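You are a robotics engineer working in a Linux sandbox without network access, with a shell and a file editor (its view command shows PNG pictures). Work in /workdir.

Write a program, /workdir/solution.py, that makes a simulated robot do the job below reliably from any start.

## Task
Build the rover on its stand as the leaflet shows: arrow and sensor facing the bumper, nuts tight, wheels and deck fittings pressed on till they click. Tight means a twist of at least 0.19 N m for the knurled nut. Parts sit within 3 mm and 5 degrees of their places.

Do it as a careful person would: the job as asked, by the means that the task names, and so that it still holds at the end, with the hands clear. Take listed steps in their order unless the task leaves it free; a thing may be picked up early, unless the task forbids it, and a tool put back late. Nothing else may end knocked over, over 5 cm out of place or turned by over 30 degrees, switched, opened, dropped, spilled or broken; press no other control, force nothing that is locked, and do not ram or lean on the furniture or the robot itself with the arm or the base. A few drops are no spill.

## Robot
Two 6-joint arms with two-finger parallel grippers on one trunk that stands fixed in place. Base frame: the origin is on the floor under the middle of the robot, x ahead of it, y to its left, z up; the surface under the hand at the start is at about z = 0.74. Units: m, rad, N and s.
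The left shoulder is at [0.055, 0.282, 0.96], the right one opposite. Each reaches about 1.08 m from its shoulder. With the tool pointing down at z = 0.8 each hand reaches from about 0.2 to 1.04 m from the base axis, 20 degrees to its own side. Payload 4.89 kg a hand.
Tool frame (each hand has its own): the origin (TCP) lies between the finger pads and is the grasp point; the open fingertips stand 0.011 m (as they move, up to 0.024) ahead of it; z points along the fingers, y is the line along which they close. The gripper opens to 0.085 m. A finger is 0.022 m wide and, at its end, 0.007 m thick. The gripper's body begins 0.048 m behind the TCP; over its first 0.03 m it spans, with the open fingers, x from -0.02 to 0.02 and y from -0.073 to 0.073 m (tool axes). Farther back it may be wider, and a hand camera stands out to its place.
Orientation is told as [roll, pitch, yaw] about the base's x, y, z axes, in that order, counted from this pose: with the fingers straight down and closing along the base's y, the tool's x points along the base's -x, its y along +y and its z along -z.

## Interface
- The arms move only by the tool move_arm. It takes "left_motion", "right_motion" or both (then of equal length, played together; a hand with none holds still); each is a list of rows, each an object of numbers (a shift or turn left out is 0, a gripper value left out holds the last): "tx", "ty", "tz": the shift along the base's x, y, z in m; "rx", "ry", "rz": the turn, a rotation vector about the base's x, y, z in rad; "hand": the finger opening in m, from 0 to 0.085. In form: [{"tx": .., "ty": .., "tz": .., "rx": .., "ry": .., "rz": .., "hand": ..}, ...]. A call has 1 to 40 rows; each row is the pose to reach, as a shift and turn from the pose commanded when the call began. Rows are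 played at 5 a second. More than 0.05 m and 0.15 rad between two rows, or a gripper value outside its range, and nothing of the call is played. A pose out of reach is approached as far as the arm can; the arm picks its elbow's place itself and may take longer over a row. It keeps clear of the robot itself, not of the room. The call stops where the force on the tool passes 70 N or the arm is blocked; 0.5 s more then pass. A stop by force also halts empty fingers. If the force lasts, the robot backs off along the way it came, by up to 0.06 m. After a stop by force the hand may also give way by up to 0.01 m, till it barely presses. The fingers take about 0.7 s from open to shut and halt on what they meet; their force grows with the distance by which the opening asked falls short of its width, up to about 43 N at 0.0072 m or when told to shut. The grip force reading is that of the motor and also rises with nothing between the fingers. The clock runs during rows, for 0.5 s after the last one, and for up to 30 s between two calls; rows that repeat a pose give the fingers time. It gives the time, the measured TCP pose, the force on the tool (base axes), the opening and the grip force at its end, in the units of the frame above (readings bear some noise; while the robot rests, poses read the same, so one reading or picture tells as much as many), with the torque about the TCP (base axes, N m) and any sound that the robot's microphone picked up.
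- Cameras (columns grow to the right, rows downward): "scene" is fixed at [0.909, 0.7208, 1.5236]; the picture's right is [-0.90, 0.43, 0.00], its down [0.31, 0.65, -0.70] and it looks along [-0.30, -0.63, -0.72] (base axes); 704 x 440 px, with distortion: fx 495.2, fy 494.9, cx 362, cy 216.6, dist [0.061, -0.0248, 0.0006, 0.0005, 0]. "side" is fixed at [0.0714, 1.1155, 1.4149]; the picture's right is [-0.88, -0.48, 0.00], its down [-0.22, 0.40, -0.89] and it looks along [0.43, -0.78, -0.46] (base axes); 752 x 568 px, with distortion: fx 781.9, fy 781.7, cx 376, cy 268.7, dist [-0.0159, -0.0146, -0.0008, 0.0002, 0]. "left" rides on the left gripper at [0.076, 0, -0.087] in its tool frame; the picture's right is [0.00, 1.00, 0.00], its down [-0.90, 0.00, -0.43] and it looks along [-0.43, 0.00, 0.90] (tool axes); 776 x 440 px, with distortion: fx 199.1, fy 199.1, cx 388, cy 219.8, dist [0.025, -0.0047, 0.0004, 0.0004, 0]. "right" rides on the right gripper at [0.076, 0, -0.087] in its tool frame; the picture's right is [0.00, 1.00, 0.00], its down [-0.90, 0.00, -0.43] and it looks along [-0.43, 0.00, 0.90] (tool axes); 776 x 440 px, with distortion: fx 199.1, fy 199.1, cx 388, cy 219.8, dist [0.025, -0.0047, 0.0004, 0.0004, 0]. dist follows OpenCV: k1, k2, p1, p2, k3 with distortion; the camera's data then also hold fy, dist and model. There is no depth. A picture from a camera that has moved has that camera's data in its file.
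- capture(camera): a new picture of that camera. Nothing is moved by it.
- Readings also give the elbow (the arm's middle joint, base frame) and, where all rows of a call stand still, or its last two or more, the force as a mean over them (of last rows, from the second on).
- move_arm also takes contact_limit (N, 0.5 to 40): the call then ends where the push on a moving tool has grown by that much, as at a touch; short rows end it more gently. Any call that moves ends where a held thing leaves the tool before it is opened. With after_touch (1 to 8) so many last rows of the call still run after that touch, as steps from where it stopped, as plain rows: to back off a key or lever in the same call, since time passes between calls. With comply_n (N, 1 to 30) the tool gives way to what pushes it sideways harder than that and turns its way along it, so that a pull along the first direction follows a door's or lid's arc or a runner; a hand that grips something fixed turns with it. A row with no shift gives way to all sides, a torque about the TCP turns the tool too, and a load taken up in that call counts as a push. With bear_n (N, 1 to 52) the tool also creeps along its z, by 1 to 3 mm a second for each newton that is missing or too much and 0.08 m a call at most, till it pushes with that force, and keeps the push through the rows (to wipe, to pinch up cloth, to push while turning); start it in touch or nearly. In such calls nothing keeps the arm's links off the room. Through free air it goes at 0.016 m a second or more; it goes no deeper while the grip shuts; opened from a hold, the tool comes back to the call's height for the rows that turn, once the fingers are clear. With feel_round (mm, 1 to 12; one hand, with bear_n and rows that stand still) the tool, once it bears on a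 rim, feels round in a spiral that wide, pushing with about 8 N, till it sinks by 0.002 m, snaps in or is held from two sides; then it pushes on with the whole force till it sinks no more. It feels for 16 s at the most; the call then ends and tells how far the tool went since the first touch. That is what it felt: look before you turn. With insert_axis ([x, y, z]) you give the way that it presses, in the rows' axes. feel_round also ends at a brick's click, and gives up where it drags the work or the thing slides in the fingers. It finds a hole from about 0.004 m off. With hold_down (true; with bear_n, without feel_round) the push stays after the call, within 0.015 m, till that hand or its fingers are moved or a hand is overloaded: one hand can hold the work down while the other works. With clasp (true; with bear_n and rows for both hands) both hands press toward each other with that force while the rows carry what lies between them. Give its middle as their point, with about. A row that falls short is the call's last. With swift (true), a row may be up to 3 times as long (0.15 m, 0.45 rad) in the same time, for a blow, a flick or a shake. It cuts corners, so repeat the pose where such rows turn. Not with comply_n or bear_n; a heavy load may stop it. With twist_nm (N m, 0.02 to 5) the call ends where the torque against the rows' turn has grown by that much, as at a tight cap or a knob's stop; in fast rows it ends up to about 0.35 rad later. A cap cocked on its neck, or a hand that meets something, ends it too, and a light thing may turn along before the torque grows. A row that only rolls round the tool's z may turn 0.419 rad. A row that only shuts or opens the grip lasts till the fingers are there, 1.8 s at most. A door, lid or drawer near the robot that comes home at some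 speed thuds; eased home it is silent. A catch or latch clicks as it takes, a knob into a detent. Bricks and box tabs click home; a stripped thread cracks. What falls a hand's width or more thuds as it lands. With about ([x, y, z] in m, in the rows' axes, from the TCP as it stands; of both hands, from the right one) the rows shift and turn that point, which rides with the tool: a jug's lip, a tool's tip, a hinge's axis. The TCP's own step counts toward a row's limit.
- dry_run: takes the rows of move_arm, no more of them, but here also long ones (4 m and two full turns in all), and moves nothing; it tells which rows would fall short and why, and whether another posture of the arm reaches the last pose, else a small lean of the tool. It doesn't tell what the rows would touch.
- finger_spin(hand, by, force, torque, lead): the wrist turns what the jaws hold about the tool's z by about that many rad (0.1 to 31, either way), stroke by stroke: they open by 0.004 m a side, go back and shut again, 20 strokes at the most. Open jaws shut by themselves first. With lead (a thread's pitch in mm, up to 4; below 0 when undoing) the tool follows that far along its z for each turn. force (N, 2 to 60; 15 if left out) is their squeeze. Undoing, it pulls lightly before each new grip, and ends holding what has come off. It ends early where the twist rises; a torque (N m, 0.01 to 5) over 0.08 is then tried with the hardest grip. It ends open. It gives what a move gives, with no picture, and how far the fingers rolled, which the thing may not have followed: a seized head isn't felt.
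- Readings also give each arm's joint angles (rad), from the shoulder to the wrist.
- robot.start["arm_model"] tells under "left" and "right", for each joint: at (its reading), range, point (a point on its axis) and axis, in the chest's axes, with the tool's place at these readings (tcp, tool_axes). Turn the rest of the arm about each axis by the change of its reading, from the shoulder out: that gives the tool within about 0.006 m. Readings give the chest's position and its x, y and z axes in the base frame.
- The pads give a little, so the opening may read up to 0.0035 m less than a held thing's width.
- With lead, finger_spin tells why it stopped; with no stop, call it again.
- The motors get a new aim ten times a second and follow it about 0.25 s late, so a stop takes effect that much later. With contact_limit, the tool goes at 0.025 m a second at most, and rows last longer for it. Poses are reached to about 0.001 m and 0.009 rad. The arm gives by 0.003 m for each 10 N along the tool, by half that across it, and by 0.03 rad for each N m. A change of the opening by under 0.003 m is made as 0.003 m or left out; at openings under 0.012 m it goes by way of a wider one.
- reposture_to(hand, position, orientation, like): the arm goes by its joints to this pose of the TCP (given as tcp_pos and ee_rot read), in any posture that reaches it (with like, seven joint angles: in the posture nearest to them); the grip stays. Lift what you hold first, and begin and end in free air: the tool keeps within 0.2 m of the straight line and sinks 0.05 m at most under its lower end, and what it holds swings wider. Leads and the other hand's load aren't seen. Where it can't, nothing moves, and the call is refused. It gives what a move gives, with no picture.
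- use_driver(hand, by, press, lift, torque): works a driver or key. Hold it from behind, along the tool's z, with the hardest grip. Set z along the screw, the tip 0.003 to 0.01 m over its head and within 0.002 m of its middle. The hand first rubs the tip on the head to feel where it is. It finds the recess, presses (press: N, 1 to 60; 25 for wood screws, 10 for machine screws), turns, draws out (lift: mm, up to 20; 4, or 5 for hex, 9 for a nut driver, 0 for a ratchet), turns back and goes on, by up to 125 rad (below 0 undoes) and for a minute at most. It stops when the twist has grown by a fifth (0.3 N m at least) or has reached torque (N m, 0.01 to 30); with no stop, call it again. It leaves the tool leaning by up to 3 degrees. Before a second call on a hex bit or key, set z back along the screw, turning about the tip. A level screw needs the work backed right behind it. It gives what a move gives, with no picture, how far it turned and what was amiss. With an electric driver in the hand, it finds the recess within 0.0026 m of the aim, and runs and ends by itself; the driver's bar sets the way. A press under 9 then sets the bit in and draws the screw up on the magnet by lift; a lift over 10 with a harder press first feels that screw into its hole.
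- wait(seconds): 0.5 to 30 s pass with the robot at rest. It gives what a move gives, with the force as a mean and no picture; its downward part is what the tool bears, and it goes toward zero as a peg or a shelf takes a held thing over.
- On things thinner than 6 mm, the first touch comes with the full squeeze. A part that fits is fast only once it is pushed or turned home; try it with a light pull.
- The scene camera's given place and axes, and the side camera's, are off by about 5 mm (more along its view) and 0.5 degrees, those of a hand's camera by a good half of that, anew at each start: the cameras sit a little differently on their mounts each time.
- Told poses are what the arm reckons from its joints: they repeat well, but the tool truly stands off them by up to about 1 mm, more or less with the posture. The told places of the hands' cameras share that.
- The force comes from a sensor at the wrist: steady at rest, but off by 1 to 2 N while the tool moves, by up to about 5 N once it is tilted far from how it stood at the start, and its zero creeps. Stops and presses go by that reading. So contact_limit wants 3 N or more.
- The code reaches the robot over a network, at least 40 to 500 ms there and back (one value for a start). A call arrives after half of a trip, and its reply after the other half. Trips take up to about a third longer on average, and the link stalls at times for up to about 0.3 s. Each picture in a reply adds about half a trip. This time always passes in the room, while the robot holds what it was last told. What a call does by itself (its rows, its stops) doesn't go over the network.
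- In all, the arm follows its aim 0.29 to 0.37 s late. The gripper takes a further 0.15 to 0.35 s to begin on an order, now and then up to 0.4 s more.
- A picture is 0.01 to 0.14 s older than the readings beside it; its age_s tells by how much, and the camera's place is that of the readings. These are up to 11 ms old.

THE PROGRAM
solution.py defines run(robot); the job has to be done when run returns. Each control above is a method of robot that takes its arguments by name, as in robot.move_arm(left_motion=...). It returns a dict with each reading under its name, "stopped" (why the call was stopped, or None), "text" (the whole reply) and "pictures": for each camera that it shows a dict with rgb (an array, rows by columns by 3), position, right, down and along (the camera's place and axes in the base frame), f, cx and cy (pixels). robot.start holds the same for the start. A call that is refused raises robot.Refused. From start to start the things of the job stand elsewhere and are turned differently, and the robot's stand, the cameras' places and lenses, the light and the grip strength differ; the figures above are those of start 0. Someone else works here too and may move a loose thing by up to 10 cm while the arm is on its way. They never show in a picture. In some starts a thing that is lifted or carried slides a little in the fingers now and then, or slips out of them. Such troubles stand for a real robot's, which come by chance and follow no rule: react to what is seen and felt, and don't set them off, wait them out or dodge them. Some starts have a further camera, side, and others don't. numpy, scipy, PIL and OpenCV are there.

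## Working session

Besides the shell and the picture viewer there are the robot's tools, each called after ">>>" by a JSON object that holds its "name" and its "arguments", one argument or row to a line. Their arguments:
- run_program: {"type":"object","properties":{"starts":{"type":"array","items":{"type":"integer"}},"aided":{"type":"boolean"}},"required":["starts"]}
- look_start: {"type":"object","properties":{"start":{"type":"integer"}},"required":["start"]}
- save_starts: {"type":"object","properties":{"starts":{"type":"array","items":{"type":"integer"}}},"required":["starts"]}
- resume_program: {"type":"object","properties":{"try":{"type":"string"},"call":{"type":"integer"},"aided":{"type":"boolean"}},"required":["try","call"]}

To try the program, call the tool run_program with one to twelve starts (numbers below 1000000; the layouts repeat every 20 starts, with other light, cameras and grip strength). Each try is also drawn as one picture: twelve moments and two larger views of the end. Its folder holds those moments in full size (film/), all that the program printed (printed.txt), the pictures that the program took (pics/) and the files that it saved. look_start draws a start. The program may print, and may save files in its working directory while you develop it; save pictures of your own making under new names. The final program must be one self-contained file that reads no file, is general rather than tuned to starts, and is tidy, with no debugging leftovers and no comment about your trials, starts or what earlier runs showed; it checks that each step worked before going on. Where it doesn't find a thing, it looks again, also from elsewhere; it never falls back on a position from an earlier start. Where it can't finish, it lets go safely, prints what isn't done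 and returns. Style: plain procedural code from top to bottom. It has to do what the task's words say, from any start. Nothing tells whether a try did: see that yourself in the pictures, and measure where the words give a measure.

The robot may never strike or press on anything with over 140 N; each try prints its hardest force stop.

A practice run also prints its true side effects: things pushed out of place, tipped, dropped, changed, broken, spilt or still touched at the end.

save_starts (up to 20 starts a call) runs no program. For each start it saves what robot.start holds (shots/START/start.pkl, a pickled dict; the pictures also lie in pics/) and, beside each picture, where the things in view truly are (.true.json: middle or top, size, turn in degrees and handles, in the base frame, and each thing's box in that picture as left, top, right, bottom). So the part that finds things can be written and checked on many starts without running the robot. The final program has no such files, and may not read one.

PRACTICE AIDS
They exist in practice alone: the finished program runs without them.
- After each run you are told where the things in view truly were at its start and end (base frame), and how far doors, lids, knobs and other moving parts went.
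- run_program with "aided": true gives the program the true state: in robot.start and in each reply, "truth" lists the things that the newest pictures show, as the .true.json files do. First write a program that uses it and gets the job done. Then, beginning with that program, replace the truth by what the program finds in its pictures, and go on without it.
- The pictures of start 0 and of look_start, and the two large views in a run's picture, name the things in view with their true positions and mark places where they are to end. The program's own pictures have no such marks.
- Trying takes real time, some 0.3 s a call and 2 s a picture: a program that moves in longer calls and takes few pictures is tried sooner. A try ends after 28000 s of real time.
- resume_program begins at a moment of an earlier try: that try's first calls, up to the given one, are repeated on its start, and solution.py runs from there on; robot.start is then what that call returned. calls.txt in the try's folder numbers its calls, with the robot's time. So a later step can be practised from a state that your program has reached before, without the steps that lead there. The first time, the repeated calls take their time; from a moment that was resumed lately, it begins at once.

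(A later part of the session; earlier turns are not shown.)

```bash
cd /workdir; ls; ls src tools tmp runs; wc -l src/*; cat src/a_head.py src/b_shapes.py
```

```text
pics
runs
shots
solution.py
src
start0
tmp
tools
runs:
002_start4
003_start0
004_start6
005_start6
006_start6
007_start6
008_start6
009_start6
010_start6
011_start12
011_start13
011_start14
011_start17
012_start1
012_start15
012_start4
012_start8
012_start9

src:
a_head.py
b_shapes.py
c_arm.py
d_pictures.py
e_fit.py
f_find.py
g_room.py

tmp:
a.png
b.png
boot.py
boot1.pkl
boot12.pkl
boot13.pkl
boot14.pkl
boot15.pkl
boot17.pkl
boot4.pkl
boot8.pkl
boot9.pkl
c1.pkl
c2.pkl
c3.pkl
c6.pkl
cam1.py
cam2.py
col1.py
col2.py
col3.py
col4.py
colours.npy
find1.py
m1.py
m2.py
m3.py
m4.py
m5.py
m6.py
m7.py
m8.py
nut1.py
o1.txt
o2.txt
or1.py
or2.py
sc0.png
sc1.png
sc2.png
survey.py
v1.py
x1.py
x2.py
x3.py
x4.py
x5.py
x6.py

tools:
ba.py
build.sh
fit0.py
geo.py
lib.py
truth.py
x.sh
xlib.py
   81 src/a_head.py
  202 src/b_shapes.py
  140 src/c_arm.py
   76 src/d_pictures.py
  126 src/e_fit.py
  202 src/f_find.py
  146 src/g_room.py
  973 total
from itertools import product

import cv2
import numpy as np
from scipy.ndimage import gaussian_filter, maximum_filter
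from scipy.spatial.transform import Rotation

MM = 0.001
X, Y, Z = np.eye(3)
TABLE = 0.74
WOOD = np.array([185, 152, 108])

# The materials' colours in hundredths: how often each brightness of SHADES comes up, the redness and the
# yellowness at that brightness, and the spread of these two. "floor" is the bench and the card trays.
SHADES = (3.0, 3.6, 4.1, 4.5, 4.9, 5.25, 5.6)
COLOURS = {
    "floor": [(1, 4, 10, 34, 41, 9, 1), (26, 31, 25, 23, 21, 13, 3), (17, 50, 42, 37, 35, 25, 6), (4, 7)],
    "black": [(35, 45, 16, 4, 0, 0, 0), (10, 7, 3, 6, 6, 5, 4), (9, 5, 0, 6, 7, 6, 4), (6, 8)],
    "grey": [(8, 12, 25, 33, 20, 2, 0), (8, 7, 7, 6, 4, 3, 2), (8, 7, 7, 5, 2, 1, 0), (6, 10)],
    "white": [(0, 0, 7, 22, 20, 38, 13), (10, 10, 16, 17, 9, 5, 0), (14, 22, 28, 29, 13, 7, -2), (4, 6)],
    "steel": [(0, 3, 8, 19, 38, 22, 10), (8, 10, 12, 15, 9, 4, 1), (12, 20, 25, 26, 13, 5, 1), (5, 7)],
    "red": [(3, 17, 44, 30, 5, 1, 0), (91, 136, 124, 100, 56, 30, 10), (-3, 14, 17, 9, 4, 2, 1), (16, 6)],
    "yellow": [(1, 8, 13, 19, 48, 10, 1), (45, 41, 30, 26, 16, 11, 2), (21, 92, 136, 134, 114, 55, 10), (4, 20)],
    "brass": [(0, 10, 45, 25, 8, 9, 3), (68, 55, 41, 35, 21, 11, 0), (33, 88, 121, 105, 83, 69, 2), (5, 17)],
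    "orange": [(0, 4, 24, 52, 15, 4, 1), (79, 81, 76, 61, 44, 29, 5), (57, 75, 122, 140, 72, 32, 10), (6, 20)],
    "green": [(2, 13, 50, 27, 5, 2, 1), (-50, -79, -64, -25, -12, 0, 1), (40, 70, 63, 52, 32, 15, 10), (25, 12)],
    "teal": [(3, 15, 39, 37, 6, 0, 0), (-35, -88, -115, -106, -46, -20, -5), (21, 12, 5, 3, 6, 4, 3), (20, 5)],
    "blue": [(5, 10, 11, 36, 25, 10, 3), (-10, -23, -37, -60, -35, -7, -2), (-25, -48, -62, -71, -49, -20, -5), (13, 11)],
}
FLOOR = 0


# ---------------------------------------------------------------- poses (4 x 4 matrices)

def pose(at=(0, 0, 0), turn=(0, 0, 0)):
    """Pose from a place and either a rotation vector or a rotation matrix."""
    out = np.eye(4)
    out[:3, :3] = turn if np.ndim(turn) == 2 else Rotation.from_rotvec(turn).as_matrix()
    out[:3, 3] = at
    return out


def inverse(frame):
    return pose(-frame[:3, :3].T @ frame[:3, 3], frame[:3, :3].T)


def apply(frame, points):
    return np.asarray(points) @ frame[:3, :3].T + frame[:3, 3]


def shifted(frame, by):
    return pose(frame[:3, 3] + by, frame[:3, :3])


def nudged(frame, step):
    """The frame shifted by step[:3] and turned about its own origin by step[3:], in base axes."""
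    return pose(frame[:3, 3] + step[:3], Rotation.from_rotvec(step[3:]).as_matrix() @ frame[:3, :3])


def turn_about(point, turn):
    """The pose that turns things about a point by a rotation vector."""
    return pose(point, turn) @ pose(-np.asarray(point))


def step_between(start, end):
    turn = Rotation.from_matrix(end[:3, :3] @ start[:3, :3].T).as_rotvec()
    return np.r_[end[:3, 3] - start[:3, 3], turn]


def length(vector):
    return float(np.linalg.norm(vector))


def unit(vectors):
    return vectors / np.maximum(np.linalg.norm(vectors, axis=-1, keepdims=True), 1e-12)


def angle(a, b):
    return float(np.arccos(np.clip(unit(a) @ unit(b), -1, 1)))


# ---------------------------------------------------------------- shapes (given in mm)

def solid(colour, low, high, is_round=False):
    """A convex solid between two rings of corners: its planes and its edges."""
    low, high = np.array(low, float) * MM, np.array(high, float) * MM
    n = len(low)
    this, following = np.arange(n), np.roll(np.arange(n), -1)
    middle = (low.mean(0) + high.mean(0)) / 2
    cap = np.cross(low[1] - low[0], low[2] - low[1])
    normals = unit(np.vstack([np.cross(low[following] - low, high - low), cap, cap]))
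    anchors = np.vstack([low, low[0], high[0]])
    normals *= np.sign(((anchors - middle) * normals).sum(1))[:, None]
    return {"colour": list(COLOURS).index(colour), "normals": normals, "offsets": (normals * anchors).sum(1),
            "corners": np.vstack([low, high]),
            "starts": np.vstack([low, high, low[following]]),
            "ends": np.vstack([low[following], high[following], high[following]]),
            "faces": np.c_[np.tile(this, 3), np.r_[np.full(n, n), np.full(n, n + 1), following]],
            "smooth": np.r_[np.zeros(2 * n, bool), np.full(n, is_round)]}


def prism(colour, outline, span, axis=2, is_round=False, taper=1.0):
    """An outline drawn out along one axis; the outline's coordinates are the two next axes."""
    outline = np.array(outline, float)
    centre = outline.mean(0)
    rings = [np.roll(np.c_[centre + (outline - centre) * scale, np.full(len(outline), level)], axis - 2, 1)
             for scale, level in zip((1.0, taper), span)]
    return solid(colour, *rings, is_round)


def box(colour, *spans):
    """A box from three spans; a single number stands for a span of that much to either side."""
    x, y, z = [(-span, span) if np.isscalar(span) else span for span in spans]
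    return prism(colour, [(x[0], y[0]), (x[1], y[0]), (x[1], y[1]), (x[0], y[1])], z)


def rod(colour, radius, span, at=(0, 0), axis=2, end_radius=None):
    turns = np.linspace(0, 2 * np.pi, 12 if radius < 5 else 20 if radius < 15 else 36, endpoint=False)
    outline = at + np.c_[np.cos(turns), np.sin(turns)] * radius / np.cos(turns[1] / 2) ** 0.5
    return prism(colour, outline, span, axis, True, (end_radius or radius) / radius)


def depths(shape, points):
    """How far each point lies outside each solid of the shape (below 0: inside)."""
    return np.maximum.reduceat(points @ shape["normals"].T - shape["offsets"], shape["first"], 1)


def skin_points(part, spacing):
    """Points spread over the faces of one solid, with their normals."""
    points, normals = [], []
    for normal, offset in zip(part["normals"], part["offsets"]):
        corners = part["corners"][np.abs(part["corners"] @ normal - offset) < 1e-6]
        along = unit(corners[1] - corners[0])
        axes = np.array([along, np.cross(normal, along)])
        flat = corners @ axes.T
        lines = []
        for low, high in zip(flat.min(0), flat.max(0)):
            count = int((high - low) / spacing + 0.5) or 1
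            lines.append(low + (high - low) * (np.arange(count) + 0.5) / count)
        grid = np.stack(np.meshgrid(*lines), -1).reshape(-1, 2) @ axes + normal * offset
        grid = grid[(grid @ part["normals"].T - part["offsets"]).max(1) < 1e-6]
        points.append(grid)
        normals.append(np.tile(normal, (len(grid), 1)))
    return np.vstack(points), np.vstack(normals)


def make_shape(solids, spacing=2.0):
    """Join solids into one shape with points on its edges and on its skin."""
    def joined(key):
        return np.concatenate([part[key] for part in solids])

    first = np.cumsum([0] + [len(part["offsets"]) for part in solids])[:-1]
    starts, runs = joined("starts"), joined("ends") - joined("starts")
    counts = np.maximum(1, np.round(np.linalg.norm(runs, axis=1) / (spacing * MM))).astype(int)
    edge = np.repeat(np.arange(len(starts)), counts)
    share = np.concatenate([(np.arange(count) + 0.5) / count for count in counts])
    corners = joined("corners")
    centre = (corners.min(0) + corners.max(0)) / 2
    shape = {"solids": solids, "normals": joined("normals"), "offsets": joined("offsets"), "first": first,
             "colours": np.array([part["colour"] for part in solids]), "corners": corners, "centre": centre,
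             "radius": np.linalg.norm(corners - centre, axis=1).max(), "spacing": spacing * MM,
             "edge points": starts[edge] + runs[edge] * share[:, None], "edge ways": unit(runs)[edge],
             "edge faces": np.vstack([part["faces"] + at for part, at in zip(solids, first)])[edge],
             "edge smooth": joined("smooth")[edge],
             "edge solid": np.repeat(np.arange(len(solids)), [len(part["starts"]) for part in solids])[edge]}
    skins = [skin_points(part, 1.5 * spacing * MM) for part in solids]
    points, normals = (np.vstack(column) for column in zip(*skins))
    colours = np.repeat(shape["colours"], [len(skin[0]) for skin in skins])
    outer = depths(shape, points + normals * 0.02 * MM).min(1) > 0
    shape.update({"skin": points[outer], "skin normals": normals[outer], "skin colours": colours[outer]})
    return shape


def cast(shape, origins, ways):
    """Where rays first meet the shape (in lengths of their ways; inf for a miss), and on which solid."""
    slope = ways @ shape["normals"].T
    slope[np.abs(slope) < 1e-12] = 1e-12
    reach = (shape["offsets"] - origins @ shape["normals"].T) / slope
    enter = np.maximum.reduceat(np.where(slope < 0, reach, -np.inf), shape["first"], -1)
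    leave = np.minimum.reduceat(np.where(slope > 0, reach, np.inf), shape["first"], -1)
    enter[(enter > leave) | (leave < 0)] = np.inf
    return enter.min(-1), enter.argmin(-1)


def chassis_solids():
    """Chassis on its stand. Origin: top middle of the plate; x points away from the bumper."""
    solids = [box("red", 88, 55.2, (-3, 0)), box("black", (-98.7, -88), 49, (4, 15.2)),
              box("red", (-88, -85.4), 45, (0, 12)), box("black", 88.6, 41.7, (-25, -3))]
    for end in (1, -1):
        axle, post = end * 53.5, (end * 78, 0)
        solids += [rod("steel", 6, (0, 27), post), rod("steel", 3, (27, 41.3), post),
                   rod("steel", 3, (41.3, 44.5), post, end_radius=2),
                   box("red", (axle - 16.5, axle + 16.5), 2.8, (0, 11)),
                   box("red", (end * 16.7, end * 19.3), 10, (0, 6)),
                   box("red", 10, (end * 36, end * 38.6), (0, 6)),
                   box("black", 15.2, (end * 55.3, end * 61.2), (-25, 0))]
        for side in (1, -1):
            solids.append(box("red", (axle - 16.4, axle + 16.4), (side * 53.3, side * 55.8), (0, 7.8)))
            solids += [box("red", (axle + wall * 13.8, axle + wall * 16.4), (side * 29, side * 53.3), (0, 7.8))
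                       for wall in (1, -1)]
    return solids


def deck_solids():
    """Origin: middle of the top face; the arrow points along -x."""
    face = (-0.5, 0.05)
    return [box("white", 88.1, 28.1, (-8, 0)), prism("red", [(-53.4, -10), (-53.4, 10), (-64.7, 0)], face),
            rod("black", 3.2, face, (78, 0)), rod("black", 3.2, face, (-78, 0)),
            rod("black", 2.9, face, (44, 17)), rod("black", 4.9, face, (44, -15)),
            box("black", (12.7, 17.3), 7.9, face), box("black", (-13.3, -8.7), 15.9, face),
            box("black", (-45, -35), 5, face)]


def bin_solids():
    """The bin beside the trays, with its cloth."""
    return [box("grey", 158, (side * 119, side * 124), (0, 85)) for side in (1, -1)] + [
        box("grey", (end * 153, end * 158), 124, (0, 85)) for end in (1, -1)] + [
        box("grey", 153, 119, (0, 3)), rod("blue", 90, (3, 62), (-5, 10), end_radius=70)]


SHAPES = {
    "chassis": make_shape(chassis_solids(), 3),
    "deck": make_shape(deck_solids()),
    "bin": make_shape(bin_solids(), 8),
    "leaflet": make_shape([prism("white", [(0, 0), (257, 148.5), (256.5, 149.4), (0, 1)], (-210, 210), axis=1)], 10),
    # Trays: the origin lies between the outer faces of the two gearboxes; y points the shafts' way.
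    "left tray": make_shape([box("floor", (-92.5, 167), (-70, 230), (-8.7, 0))], 6),
    "right tray": make_shape([box("floor", (-167, 92.5), (-70, 230), (-8.7, 0)),
                              box("floor", (-149.5, -101.5), (-55, 215.5), (0, 9))], 6),
    # Motor and wheel: y is the axle, pointing away from the rover.
    "motor": make_shape([box("yellow", 12.65, (-21.2, 0), 12.65), rod("steel", 12.6, (-43.6, -21.2), axis=1),
                         rod("black", 12.3, (-47.5, -43.6), axis=1), rod("brass", 4.1, (0, 7.6), axis=1),
                         rod("steel", 2.3, (7.6, 17), axis=1), rod("steel", 2.3, (17, 20), axis=1, end_radius=1)]),
    "wheel": make_shape([rod("black", 27.85, (-8.3, 8.3), axis=1), rod("white", 18.8, (-8.8, 8.8), axis=1),
                         rod("blue", 8.9, (8.8, 10), axis=1), rod("black", 2.7, (-8.85, -8), axis=1)], 3),
    "battery": make_shape([box("blue", 15.4, 34.3, 11.9)], 3),
    "nut": make_shape([rod("brass", 12.4, (-1.9, 7.5)), rod("brass", 5.7, (-7.5, -1.9)),
                       rod("black", 3.3, (-7.55, 7.55))], 1.5),
    # Deck fittings: the origin comes to lie on the deck's top, z points up.
    "board": make_shape([box("black", 18.1, 24.1, (0, 10)), box("green", 18.1, 24.1, (10, 11.6)),
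                         box("steel", (-5.8, 6.2), (11.5, 24.8), (11.6, 17.6)),
                         box("black", (-5.9, 6.5), (-9, 3.4), (11.6, 12.6)),
                         rod("steel", 2.8, (11.6, 16.5), (-9.7, -16.8)), rod("steel", 2.8, (11.6, 16.5), (-2.6, -16.8)),
                         box("black", (11, 15), 7.5, (-7.2, 0)), box("black", (-15, -11), 15.5, (-7.2, 0))]),
    "sensor": make_shape([box("teal", 7.75, 7.75, (0, 42.3)), box("teal", (-5.6, 8.4), 22.5, (42.3, 64.9)),
                          box("teal", 4.7, 4.7, (-7.2, 0))]
                         + [rod(colour, radius, span, (side * 12, 53.6), axis=0) for side in (1, -1)
                            for colour, radius, span in (("steel", 8, (-13.9, -5.6)), ("black", 6.3, (-14, -13)))]),
    "antenna": make_shape([rod("black", 6.3, (0, 24)), rod("black", 3.8, (24, 78.5), end_radius=2.6),
                           rod("black", 2.7, (-7.2, 0))]),
    "beacon": make_shape([rod("black", 4.4, (-7.2, 0)), rod("black", 9.3, (0, 5.2)), rod("orange", 9.05, (5.2, 22.5)),
                          rod("orange", 9.05, (22.5, 25.7), end_radius=7),
                          rod("orange", 7, (25.7, 27.8), end_radius=3)], 1.5),
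}


def fingertip(opening):
    """How far the fingertips stand ahead of the TCP; the fingers swing forward as they shut."""
    return np.sqrt(0.0575 ** 2 - (opening / 2 - 0.0055) ** 2) - 0.033


def gripper_shape(opening, whole=True):
    """The gripper in its tool frame; not whole: only what its own camera can see."""
    key = ("gripper", round(opening / MM), whole)
    if key not in SHAPES:
        half, tip = key[1] / 2, fingertip(opening) / MM
        knuckle = (63 + min(7, half * 0.3), -64 - half * 0.61)
        solids = [prism("black", [(-30, -48), (30, -48), (42, -80), (36, -97), (-36, -97), (-42, -80)], (-19, 19), 0)]
        for side in (1, -1):
            link = [(half + 2, tip - 38), (half + 13.5, tip - 38), (half + 32, tip - 47),
                    (knuckle[0], knuckle[1] + 4), (knuckle[0] - 4, knuckle[1] - 6), (8, -85)]
            link = cv2.convexHull(np.float32(link) * np.float32([side, 1]))[:, 0]
            solids += [box("black", 11, (side * half, side * (half + 7)), (tip - 38, tip)),
                       box("black", 11, (side * (half + 7), side * (half + 13.5)), (tip - 40, tip - 6.5)),
                       prism("black", link, (-19, 19), 0)]
        solids.append(rod("black", 38, (-170, -97)))
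        if whole:
            solids += [box("black", (62, 99), 22, (-118, -81)), box("black", (35, 70), 10, (-128, -100)),
                       box("black", (-56, -30), 22, (-123, -81))]
        SHAPES[key] = make_shape(solids, 4)
    return SHAPES[key]
```

```bash
cd /workdir; cat src/c_arm.py src/d_pictures.py src/e_fit.py
```

```text
# ---------------------------------------------------------------- moving the arms

HANDS = {"left": 1, "right": -1}
DOWN = np.diag([-1.0, 1.0, -1.0])
CAMERA_MOUNT = pose((0.0763, 0, -0.0868), unit(np.array([[0, 1, 0], [-0.9028, 0, -0.4301], [-0.4301, 0, 0.9028]])).T)
OPEN = 0.085


def upright(at, spin=0.0, lean=(0, 0, 0)):
    """A tool pose: fingers down, spun about the vertical, then leaned by a rotation vector."""
    return pose(at, (Rotation.from_rotvec(lean) * Rotation.from_rotvec(Z * spin)).as_matrix() @ DOWN)


def read_tool(job, hand):
    reply = job["reply"]
    turn = Rotation.from_euler("xyz", reply[hand + "_ee_rot"]).as_matrix() @ DOWN
    return pose(reply[hand + "_tcp_pos"], turn)


def read_force(job, hand):
    return np.array(job["reply"][hand + "_force"])


def read_opening(job, hand):
    return job["reply"][hand + "_opening"]


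def arm_frames(model, joints):
    """Points and axes of the joints, and the tool's pose, for these joint angles."""
    carried, points, axes = pose(model["chest"]), [], []
    for point, axis, change in zip(model["point"], model["axis"], joints - model["at"]):
        points.append(apply(carried, point))
        axes.append(carried[:3, :3] @ axis)
        turn = cv2.Rodrigues(axis * change)[0]
        carried = carried @ pose(point - turn @ point, turn)
    return np.array(points), np.array(axes), carried @ pose(model["tcp"], model["tool_axes"].T)


def solve_joints(model, goal, joints):
    """Joint angles near the given ones that bring the tool to the goal, or None."""
    for _ in range(12):
        points, axes, tool = arm_frames(model, joints)
        error = step_between(tool, goal)
        if length(error) < 1e-3:
            free = model["range"][:, 1] > model["range"][:, 0]
            room = np.minimum(joints - model["range"][:, 0], model["range"][:, 1] - joints)
            bent = joints[3] > 0.3 and abs(np.sin(joints[5])) > 0.3
            return joints if bent and room[free].min() > 0.08 else None
        jacobian = np.c_[np.cross(axes, tool[:3, 3] - points), axes].T
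        step = jacobian.T @ np.linalg.solve(jacobian @ jacobian.T + 1e-5 * np.eye(6), error)
        joints = joints + step * min(1.0, 0.6 / np.abs(step).max())
    return None


def spin_and_lean(model, tool):
    """Undo upright(); the spin is counted the way round that the wrist can follow."""
    lean = unit(np.cross(-Z, tool[:3, 2])) * angle(-Z, tool[:3, 2])
    level = Rotation.from_rotvec(-lean).as_matrix() @ tool[:3, :3] @ DOWN
    out = tool[:3, 3] - 0.24 * tool[:3, 2] - model["point"][0]
    bearing = np.arctan2(out[1], out[0]) + np.sign(model["point"][0, 1]) * 0.2
    return bearing + (np.arctan2(level[1, 0], level[0, 0]) - bearing + np.pi) % (2 * np.pi) - np.pi, lean


def way_between(model, start, goal, stride=0.045, turn_stride=0.13):
    """Evenly spaced tool poses along the straight way to the goal, the goal included."""
    ends = [np.hstack([tool[:3, 3], *spin_and_lean(model, tool)]) for tool in (start, goal)]
    change = ends[1] - ends[0]
    count = int(max(length(change[:3]) / stride, (abs(change[3]) + length(change[4:])) / turn_stride)) + 1
    stages = [ends[0] + change * (i + 1) / count for i in range(count)]
    return [upright(stage[:3], stage[3], stage[4:]) for stage in stages]


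def joints_at(job, hand, goal):
    """The arm's joint angles at a tool pose, or None if it is out of reach."""
    model = job[hand]["model"]
    joints = model["at"]
    for tool in way_between(model, arm_frames(model, joints)[2], goal, 0.4, 1.0):
        joints = solve_joints(model, tool, joints) if joints is not None else None
    return joints


def rows_for(aim, tools):
    return [dict(zip(("tx", "ty", "tz", "rx", "ry", "rz"), map(float, step_between(aim, tool)))) for tool in tools]


def call(job, control, **arguments):
    """Run one control of the robot, keep its readings and count the clicks it heard."""
    job["reply"] = getattr(job["robot"], control)(**arguments)
    for line in job["reply"]["text"].splitlines():
        if line.startswith("heard"):
            job["clicks"] += line.count("snap") + line.count("click")
    return job["reply"]


def correct_aim(job, hand):
    """Keep the record of the commanded pose true to where the unloaded tool stands."""
    error = step_between(job[hand]["aim"], read_tool(job, hand))
    is_off = length(error[:3]) > 1.8 * MM or length(error[3:]) > 0.012
    job[hand]["aim"] = nudged(job[hand]["aim"], error * (1.0 if is_off else 0.25))
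    return not is_off


def play(job, hand, tools, opening=None, **options):
    """Lead the tool through these poses. Returns False if it was stopped on the way."""
    arm = job[hand]
    while tools:
        rows = rows_for(arm["aim"], tools[:40])
        count = next((i for i, row in enumerate(rows) if length([row["rx"], row["ry"], row["rz"]]) > 2.4), len(rows))
        if opening is not None:
            rows[0]["hand"], opening = float(opening), None
        start, arm["aim"] = arm["aim"], tools[count - 1]
        if call(job, "move_arm", **{hand + "_motion": rows[:count]}, **options)["stopped"]:
            line, tool = unit(arm["aim"][:3, 3] - start[:3, 3]), read_tool(job, hand)
            on_line = shifted(start, line * ((tool[:3, 3] - start[:3, 3]) @ line))
            near = np.abs(step_between(on_line, tool)).max() < 0.01
            arm["aim"] = on_line if near else tool
            return False
        tools = tools[count:]
    return True


def move(job, hand, goal, opening=None, stride=0.045):
    """Go straight to a pose in free air. Returns whether the tool is there."""
    for _ in range(3):
        if not play(job, hand, way_between(job[hand]["model"], job[hand]["aim"], goal, stride), opening):
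            return False
        if correct_aim(job, hand):
            return True
    return False


def slide(job, hand, goal, stride, **options):
    """Go straight to a pose slowly, where the tool may touch something. Returns False if stopped."""
    return play(job, hand, way_between(job[hand]["model"], job[hand]["aim"], goal, stride), **options)


def set_fingers(job, hand, opening):
    call(job, "move_arm", **{hand + "_motion": [{"hand": float(min(opening, OPEN))}]})


# ---------------------------------------------------------------- pictures

def likeness_table():
    """For each of 64 x 64 x 64 colours, how well it goes with each material (log odds; 0 at the best)."""
    red, green, blue = np.log(np.mgrid[2:256:4, 2:256:4, 2:256:4] + 16.0)
    brightness, densities = (red + green + blue) / 3, []
    for *curves, spread in COLOURS.values():
        share, redness, yellowness = (np.interp(brightness, SHADES, curve) for curve in curves)
        off = ((100 * (red - green) - redness) / spread[0]) ** 2 + ((100 * (green - blue) - yellowness) / spread[1]) ** 2
        densities.append(0.0003 + (share + 0.1) / np.prod(spread) / (1 + off / 6) ** 4)
    return np.float32(np.log(np.stack(densities, -1) / np.max(densities, 0)[..., None]))


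LIKENESS = likeness_table()


def colour_likeness(rgb):
    cell = np.clip(rgb / 4, 0, 63).astype(int)
    return LIKENESS[cell[..., 0], cell[..., 1], cell[..., 2]]


def colours_at(view, pixels):
    """The picture's colours at a grid of pixels, with the camera's colour cast taken out."""
    return cv2.remap(view["image"], np.float32(pixels), None, cv2.INTER_CUBIC) * view["balance"]


def project(view, points):
    """Pixels of points that are given in the camera's axes."""
    lens = view["lens"]
    k1, k2, p1, p2 = lens.get("dist", (0, 0, 0, 0))[:4]
    depth = np.maximum(points[..., 2], 1e-3)
    x, y = points[..., 0] / depth, points[..., 1] / depth
    square = np.minimum(x * x + y * y, 6)
    bulge = 1 + square * (k1 + k2 * square)
    return np.stack([lens["cx"] + lens["f"] * (x * bulge + 2 * p1 * x * y + p2 * (square + 2 * x * x)),
                     lens["cy"] + lens.get("fy", lens["f"]) * (y * bulge + 2 * p2 * x * y + p1 * (square + 2 * y * y))], -1)


def in_picture(view, points):
    pixels = project(view, points)
    return (points[..., 2] > 0.03) & (pixels > 6).all(-1) & (pixels < np.array(view["image"].shape[1::-1]) - 7).all(-1)


def camera_pose(job, view):
    arm = job[view["hand"]]
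    return shifted(view["told"] @ arm["mount"], arm["shift"])


def tool_pose(job, view):
    return shifted(view["told"] @ inverse(CAMERA_MOUNT), job[view["hand"]]["shift"])


def own_gripper(job, view):
    return {"shape": gripper_shape(view["opening"], whole=False), "pose": tool_pose(job, view)}


def make_view(job, hand, picture):
    axes = Rotation.from_matrix(np.array([picture["right"], picture["down"], picture["along"]]).T).as_matrix()
    return {"hand": hand, "told": pose(picture["position"], axes), "opening": read_opening(job, hand),
            "lens": picture, "balance": job[hand]["balance"],
            "image": cv2.GaussianBlur(np.float32(picture["rgb"]), (0, 0), 0.6)}


def balance_colours(job, hand, views):
    """Set a camera's colour balance by the bench, which fills most of the space in front of the robot."""
    bench = np.stack(np.mgrid[0.4:0.85:0.01, -0.35:0.45:0.01, TABLE:TABLE + 1], -1).reshape(-1, 3)
    colours = []
    for view in views:
        points = apply(inverse(camera_pose(job, view)), bench)
        columns, rows = project(view, points[in_picture(view, points) & (points[:, 1] < 0)]).astype(int).T
        colours.append(view["image"][rows, columns])
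    red, green, blue = np.vstack(colours).T + 1
    wood = (red > green) & (green > blue) & (red < 2.5 * blue) & (green > np.median(green))
    job[hand]["balance"][:] = WOOD / np.median([red[wood], green[wood], blue[wood]], axis=1)


# ---------------------------------------------------------------- fitting a shape to the edges in pictures

def nearest_hit(things, origin, ways):
    """Where rays from one point first meet any of the things, and the colour they meet there."""
    reach, colour = np.full(len(ways), np.inf), np.full(len(ways), FLOOR)
    directions = unit(ways)
    for thing in things:
        shape, local = thing["shape"], inverse(thing["pose"])
        out = apply(thing["pose"], shape["centre"]) - origin
        near = np.flatnonzero(out @ out - np.maximum(directions @ out, 0) ** 2 < shape["radius"] ** 2)
        if len(near):
            hit, solids = cast(shape, apply(local, origin), ways[near] @ local[:3, :3].T)
            first = hit < reach[near]
            reach[near[first]], colour[near[first]] = hit[first], shape["colours"][solids[first]]
    return reach, colour


def visible_edges(job, thing, view, others):
    """The edge points of a thing that a view should show, with the colours on their two sides."""
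    shape, camera = thing["shape"], camera_pose(job, view)
    eye = apply(inverse(thing["pose"]), camera[:3, 3])
    facing = (shape["normals"] @ eye > shape["offsets"])[shape["edge faces"]]
    chosen = np.flatnonzero(np.where(shape["edge smooth"], facing[:, 0] != facing[:, 1], facing.any(1)))
    chosen = chosen[in_picture(view, apply(inverse(camera) @ thing["pose"], shape["edge points"][chosen]))]
    rays = shape["edge points"][chosen] - eye
    aside = unit(np.cross(rays, shape["edge ways"][chosen])) * 0.25 * MM
    rays = np.vstack([rays + aside, rays - aside])
    reach, solids = cast(shape, eye, rays)
    other_reach, other_colour = nearest_hit(others + [own_gripper(job, view)], camera[:3, 3],
                                            rays @ thing["pose"][:3, :3].T)
    colours = np.where(reach < other_reach + 0.01, shape["colours"][solids], other_colour).reshape(2, -1)
    own = (np.isfinite(reach) & (solids == np.tile(shape["edge solid"][chosen], 2))).reshape(2, -1)
    clear = own.any(0) & (np.minimum(reach, other_reach).reshape(2, -1).min(0) > 0.975)
    return {"chosen": chosen[clear], "colours": colours[:, clear], "own": own[:, clear]}


def edge_errors(job, thing, view, edges, reach):
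    """Look across each edge for its image, up to reach pixels away.

    Returns the points, their errors in pixels, how these change as the points move, and their weights.
    """
    shape, to_camera = thing["shape"], inverse(camera_pose(job, view))
    points = apply(thing["pose"], shape["edge points"][edges["chosen"]])
    ways = shape["edge ways"][edges["chosen"]] @ thing["pose"][:3, :3].T
    pixels = project(view, apply(to_camera, points))
    slopes = np.stack([project(view, apply(to_camera, points + axis * 1e-5)) - pixels for axis in (X, Y, Z)], -1) / 1e-5
    along = np.einsum("nij,nj->ni", slopes, ways)
    stretch = np.linalg.norm(along, axis=1) * shape["spacing"]
    along = unit(along)
    across = np.c_[along[:, 1], -along[:, 0]]
    side = np.cross(points - inverse(to_camera)[:3, 3], ways)
    across *= np.sign(np.einsum("ni,nij,nj->n", across, slopes, side))[:, None]

    offsets = np.arange(-reach - 2, reach + 2.01, 0.25)
    line = pixels[:, None] + across[:, None] * offsets[:, None]
    profile = sum(colours_at(view, line + along[:, None] * shift) for shift in (-0.7, 0, 0.7)) / 3
    contrast = np.linalg.norm(profile[:, 10:-4] - profile[:, 4:-10], axis=2)
    low, middle, high = contrast[:, :-2], contrast[:, 1:-1], contrast[:, 2:]
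    likeness = colour_likeness(profile)
    rows = np.arange(len(points))
    first, second = (likeness[rows, :, colours] for colours in edges["colours"])
    after, before = np.s_[:, 16:], np.s_[:, :-16]
    differ = edges["colours"][0] != edges["colours"][1]
    agreement = np.where(differ[:, None], (first - second)[after] - (first - second)[before] - 2,
                         np.minimum(first[after], first[before]) + 2)
    agreement = 1 / (1 + np.exp(-np.clip(agreement, -20, 20)))
    strength = np.clip((middle - 6) / 20, 0, 1) * agreement * ((middle >= low) & (middle >= high))
    best = (strength * middle ** 0.5 * np.exp(-(offsets[8:-8] / reach) ** 2)).argmax(1)
    low, middle, high = low[rows, best], middle[rows, best], high[rows, best]
    errors = offsets[8:-8][best] + 0.25 * np.clip((low - high) / (2 * (low - 2 * middle + high) - 1e-9), -1, 1)
    worth = np.minimum(stretch / 2, 1) * np.where(differ, 1, 0.5 if reach < 2.5 else 0.05)
    return {"points": points, "errors": errors, "slopes": np.einsum("ni,nij->nj", across, slopes),
            "weights": worth * strength[rows, best] / (1 + (2.5 * errors / reach) ** 2) ** 2,
            "expected": worth * differ, "found": strength[rows, best] * np.exp(-errors ** 2 / 2)}


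def pose_slopes(terms, about):
    return np.c_[terms["slopes"], np.cross(terms["points"] - about, terms["slopes"])]


def fit_edges(job, thing, views, others, leeway, axes=np.eye(3), reaches=(3, 2, 1.5)):
    """Move a thing onto its edges in the views; leeway: how far it may be off, along and about the axes.

    Returns the new pose and the share of the outline that was found.
    """
    start, thing = thing["pose"], dict(thing)
    scale = np.kron(np.eye(2), axes.T) / np.array(leeway)[:, None]
    prior, found, expected = scale.T @ scale, 0, 0
    for reach in reaches:
        seen = [(view, visible_edges(job, thing, view, others)) for view in views]
        for _ in range(2):
            matrix, vector, found, expected = prior.copy(), prior @ step_between(thing["pose"], start), 0, 0
            for view, edges in seen:
                if len(edges["chosen"]):
                    terms = edge_errors(job, thing, view, edges, reach)
                    slopes = pose_slopes(terms, thing["pose"][:3, 3])
                    matrix += slopes.T @ (slopes * terms["weights"][:, None])
                    vector += slopes.T @ (terms["errors"] * terms["weights"])
                    found += terms["found"] @ terms["expected"]
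                    expected += terms["expected"].sum()
            thing["pose"] = nudged(thing["pose"], np.linalg.solve(matrix, vector))
    return thing["pose"], found / (expected + 3)


def fit_camera(job, hand, things, views):
    """Find how a hand's camera really sits, from views of things at rest out of many directions."""
    arm = job[hand]
    for reach in (6, 6, 5, 4, 3, 3, 2, 2, 1.5, 1.5):
        matrix = np.diag(np.tile([1e4, 1e4, 1e4, 100, 100, 100], len(things) + 1).astype(float))
        vector = np.zeros(len(matrix))
        for number, thing in enumerate(things):
            columns = np.r_[0:6, 6 * number + 6:6 * number + 12]
            for view in views:
                edges = visible_edges(job, thing, view, [other for other in things if other is not thing])
                if len(edges["chosen"]):
                    terms, camera = edge_errors(job, thing, view, edges, reach), camera_pose(job, view)
                    slopes = np.c_[-pose_slopes(terms, camera[:3, 3]) @ np.kron(np.eye(2), camera[:3, :3]),
                                   pose_slopes(terms, thing["pose"][:3, 3])]
                    matrix[np.ix_(columns, columns)] += slopes.T @ (slopes * terms["weights"][:, None])
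                    vector[columns] += slopes.T @ (terms["errors"] * terms["weights"])
        steps = np.linalg.solve(matrix, vector).reshape(-1, 6)
        arm["mount"] = arm["mount"] @ pose(steps[0, :3], steps[0, 3:])
        for thing, step in zip(things, steps[1:]):
            thing["pose"] = nudged(thing["pose"], step)
```

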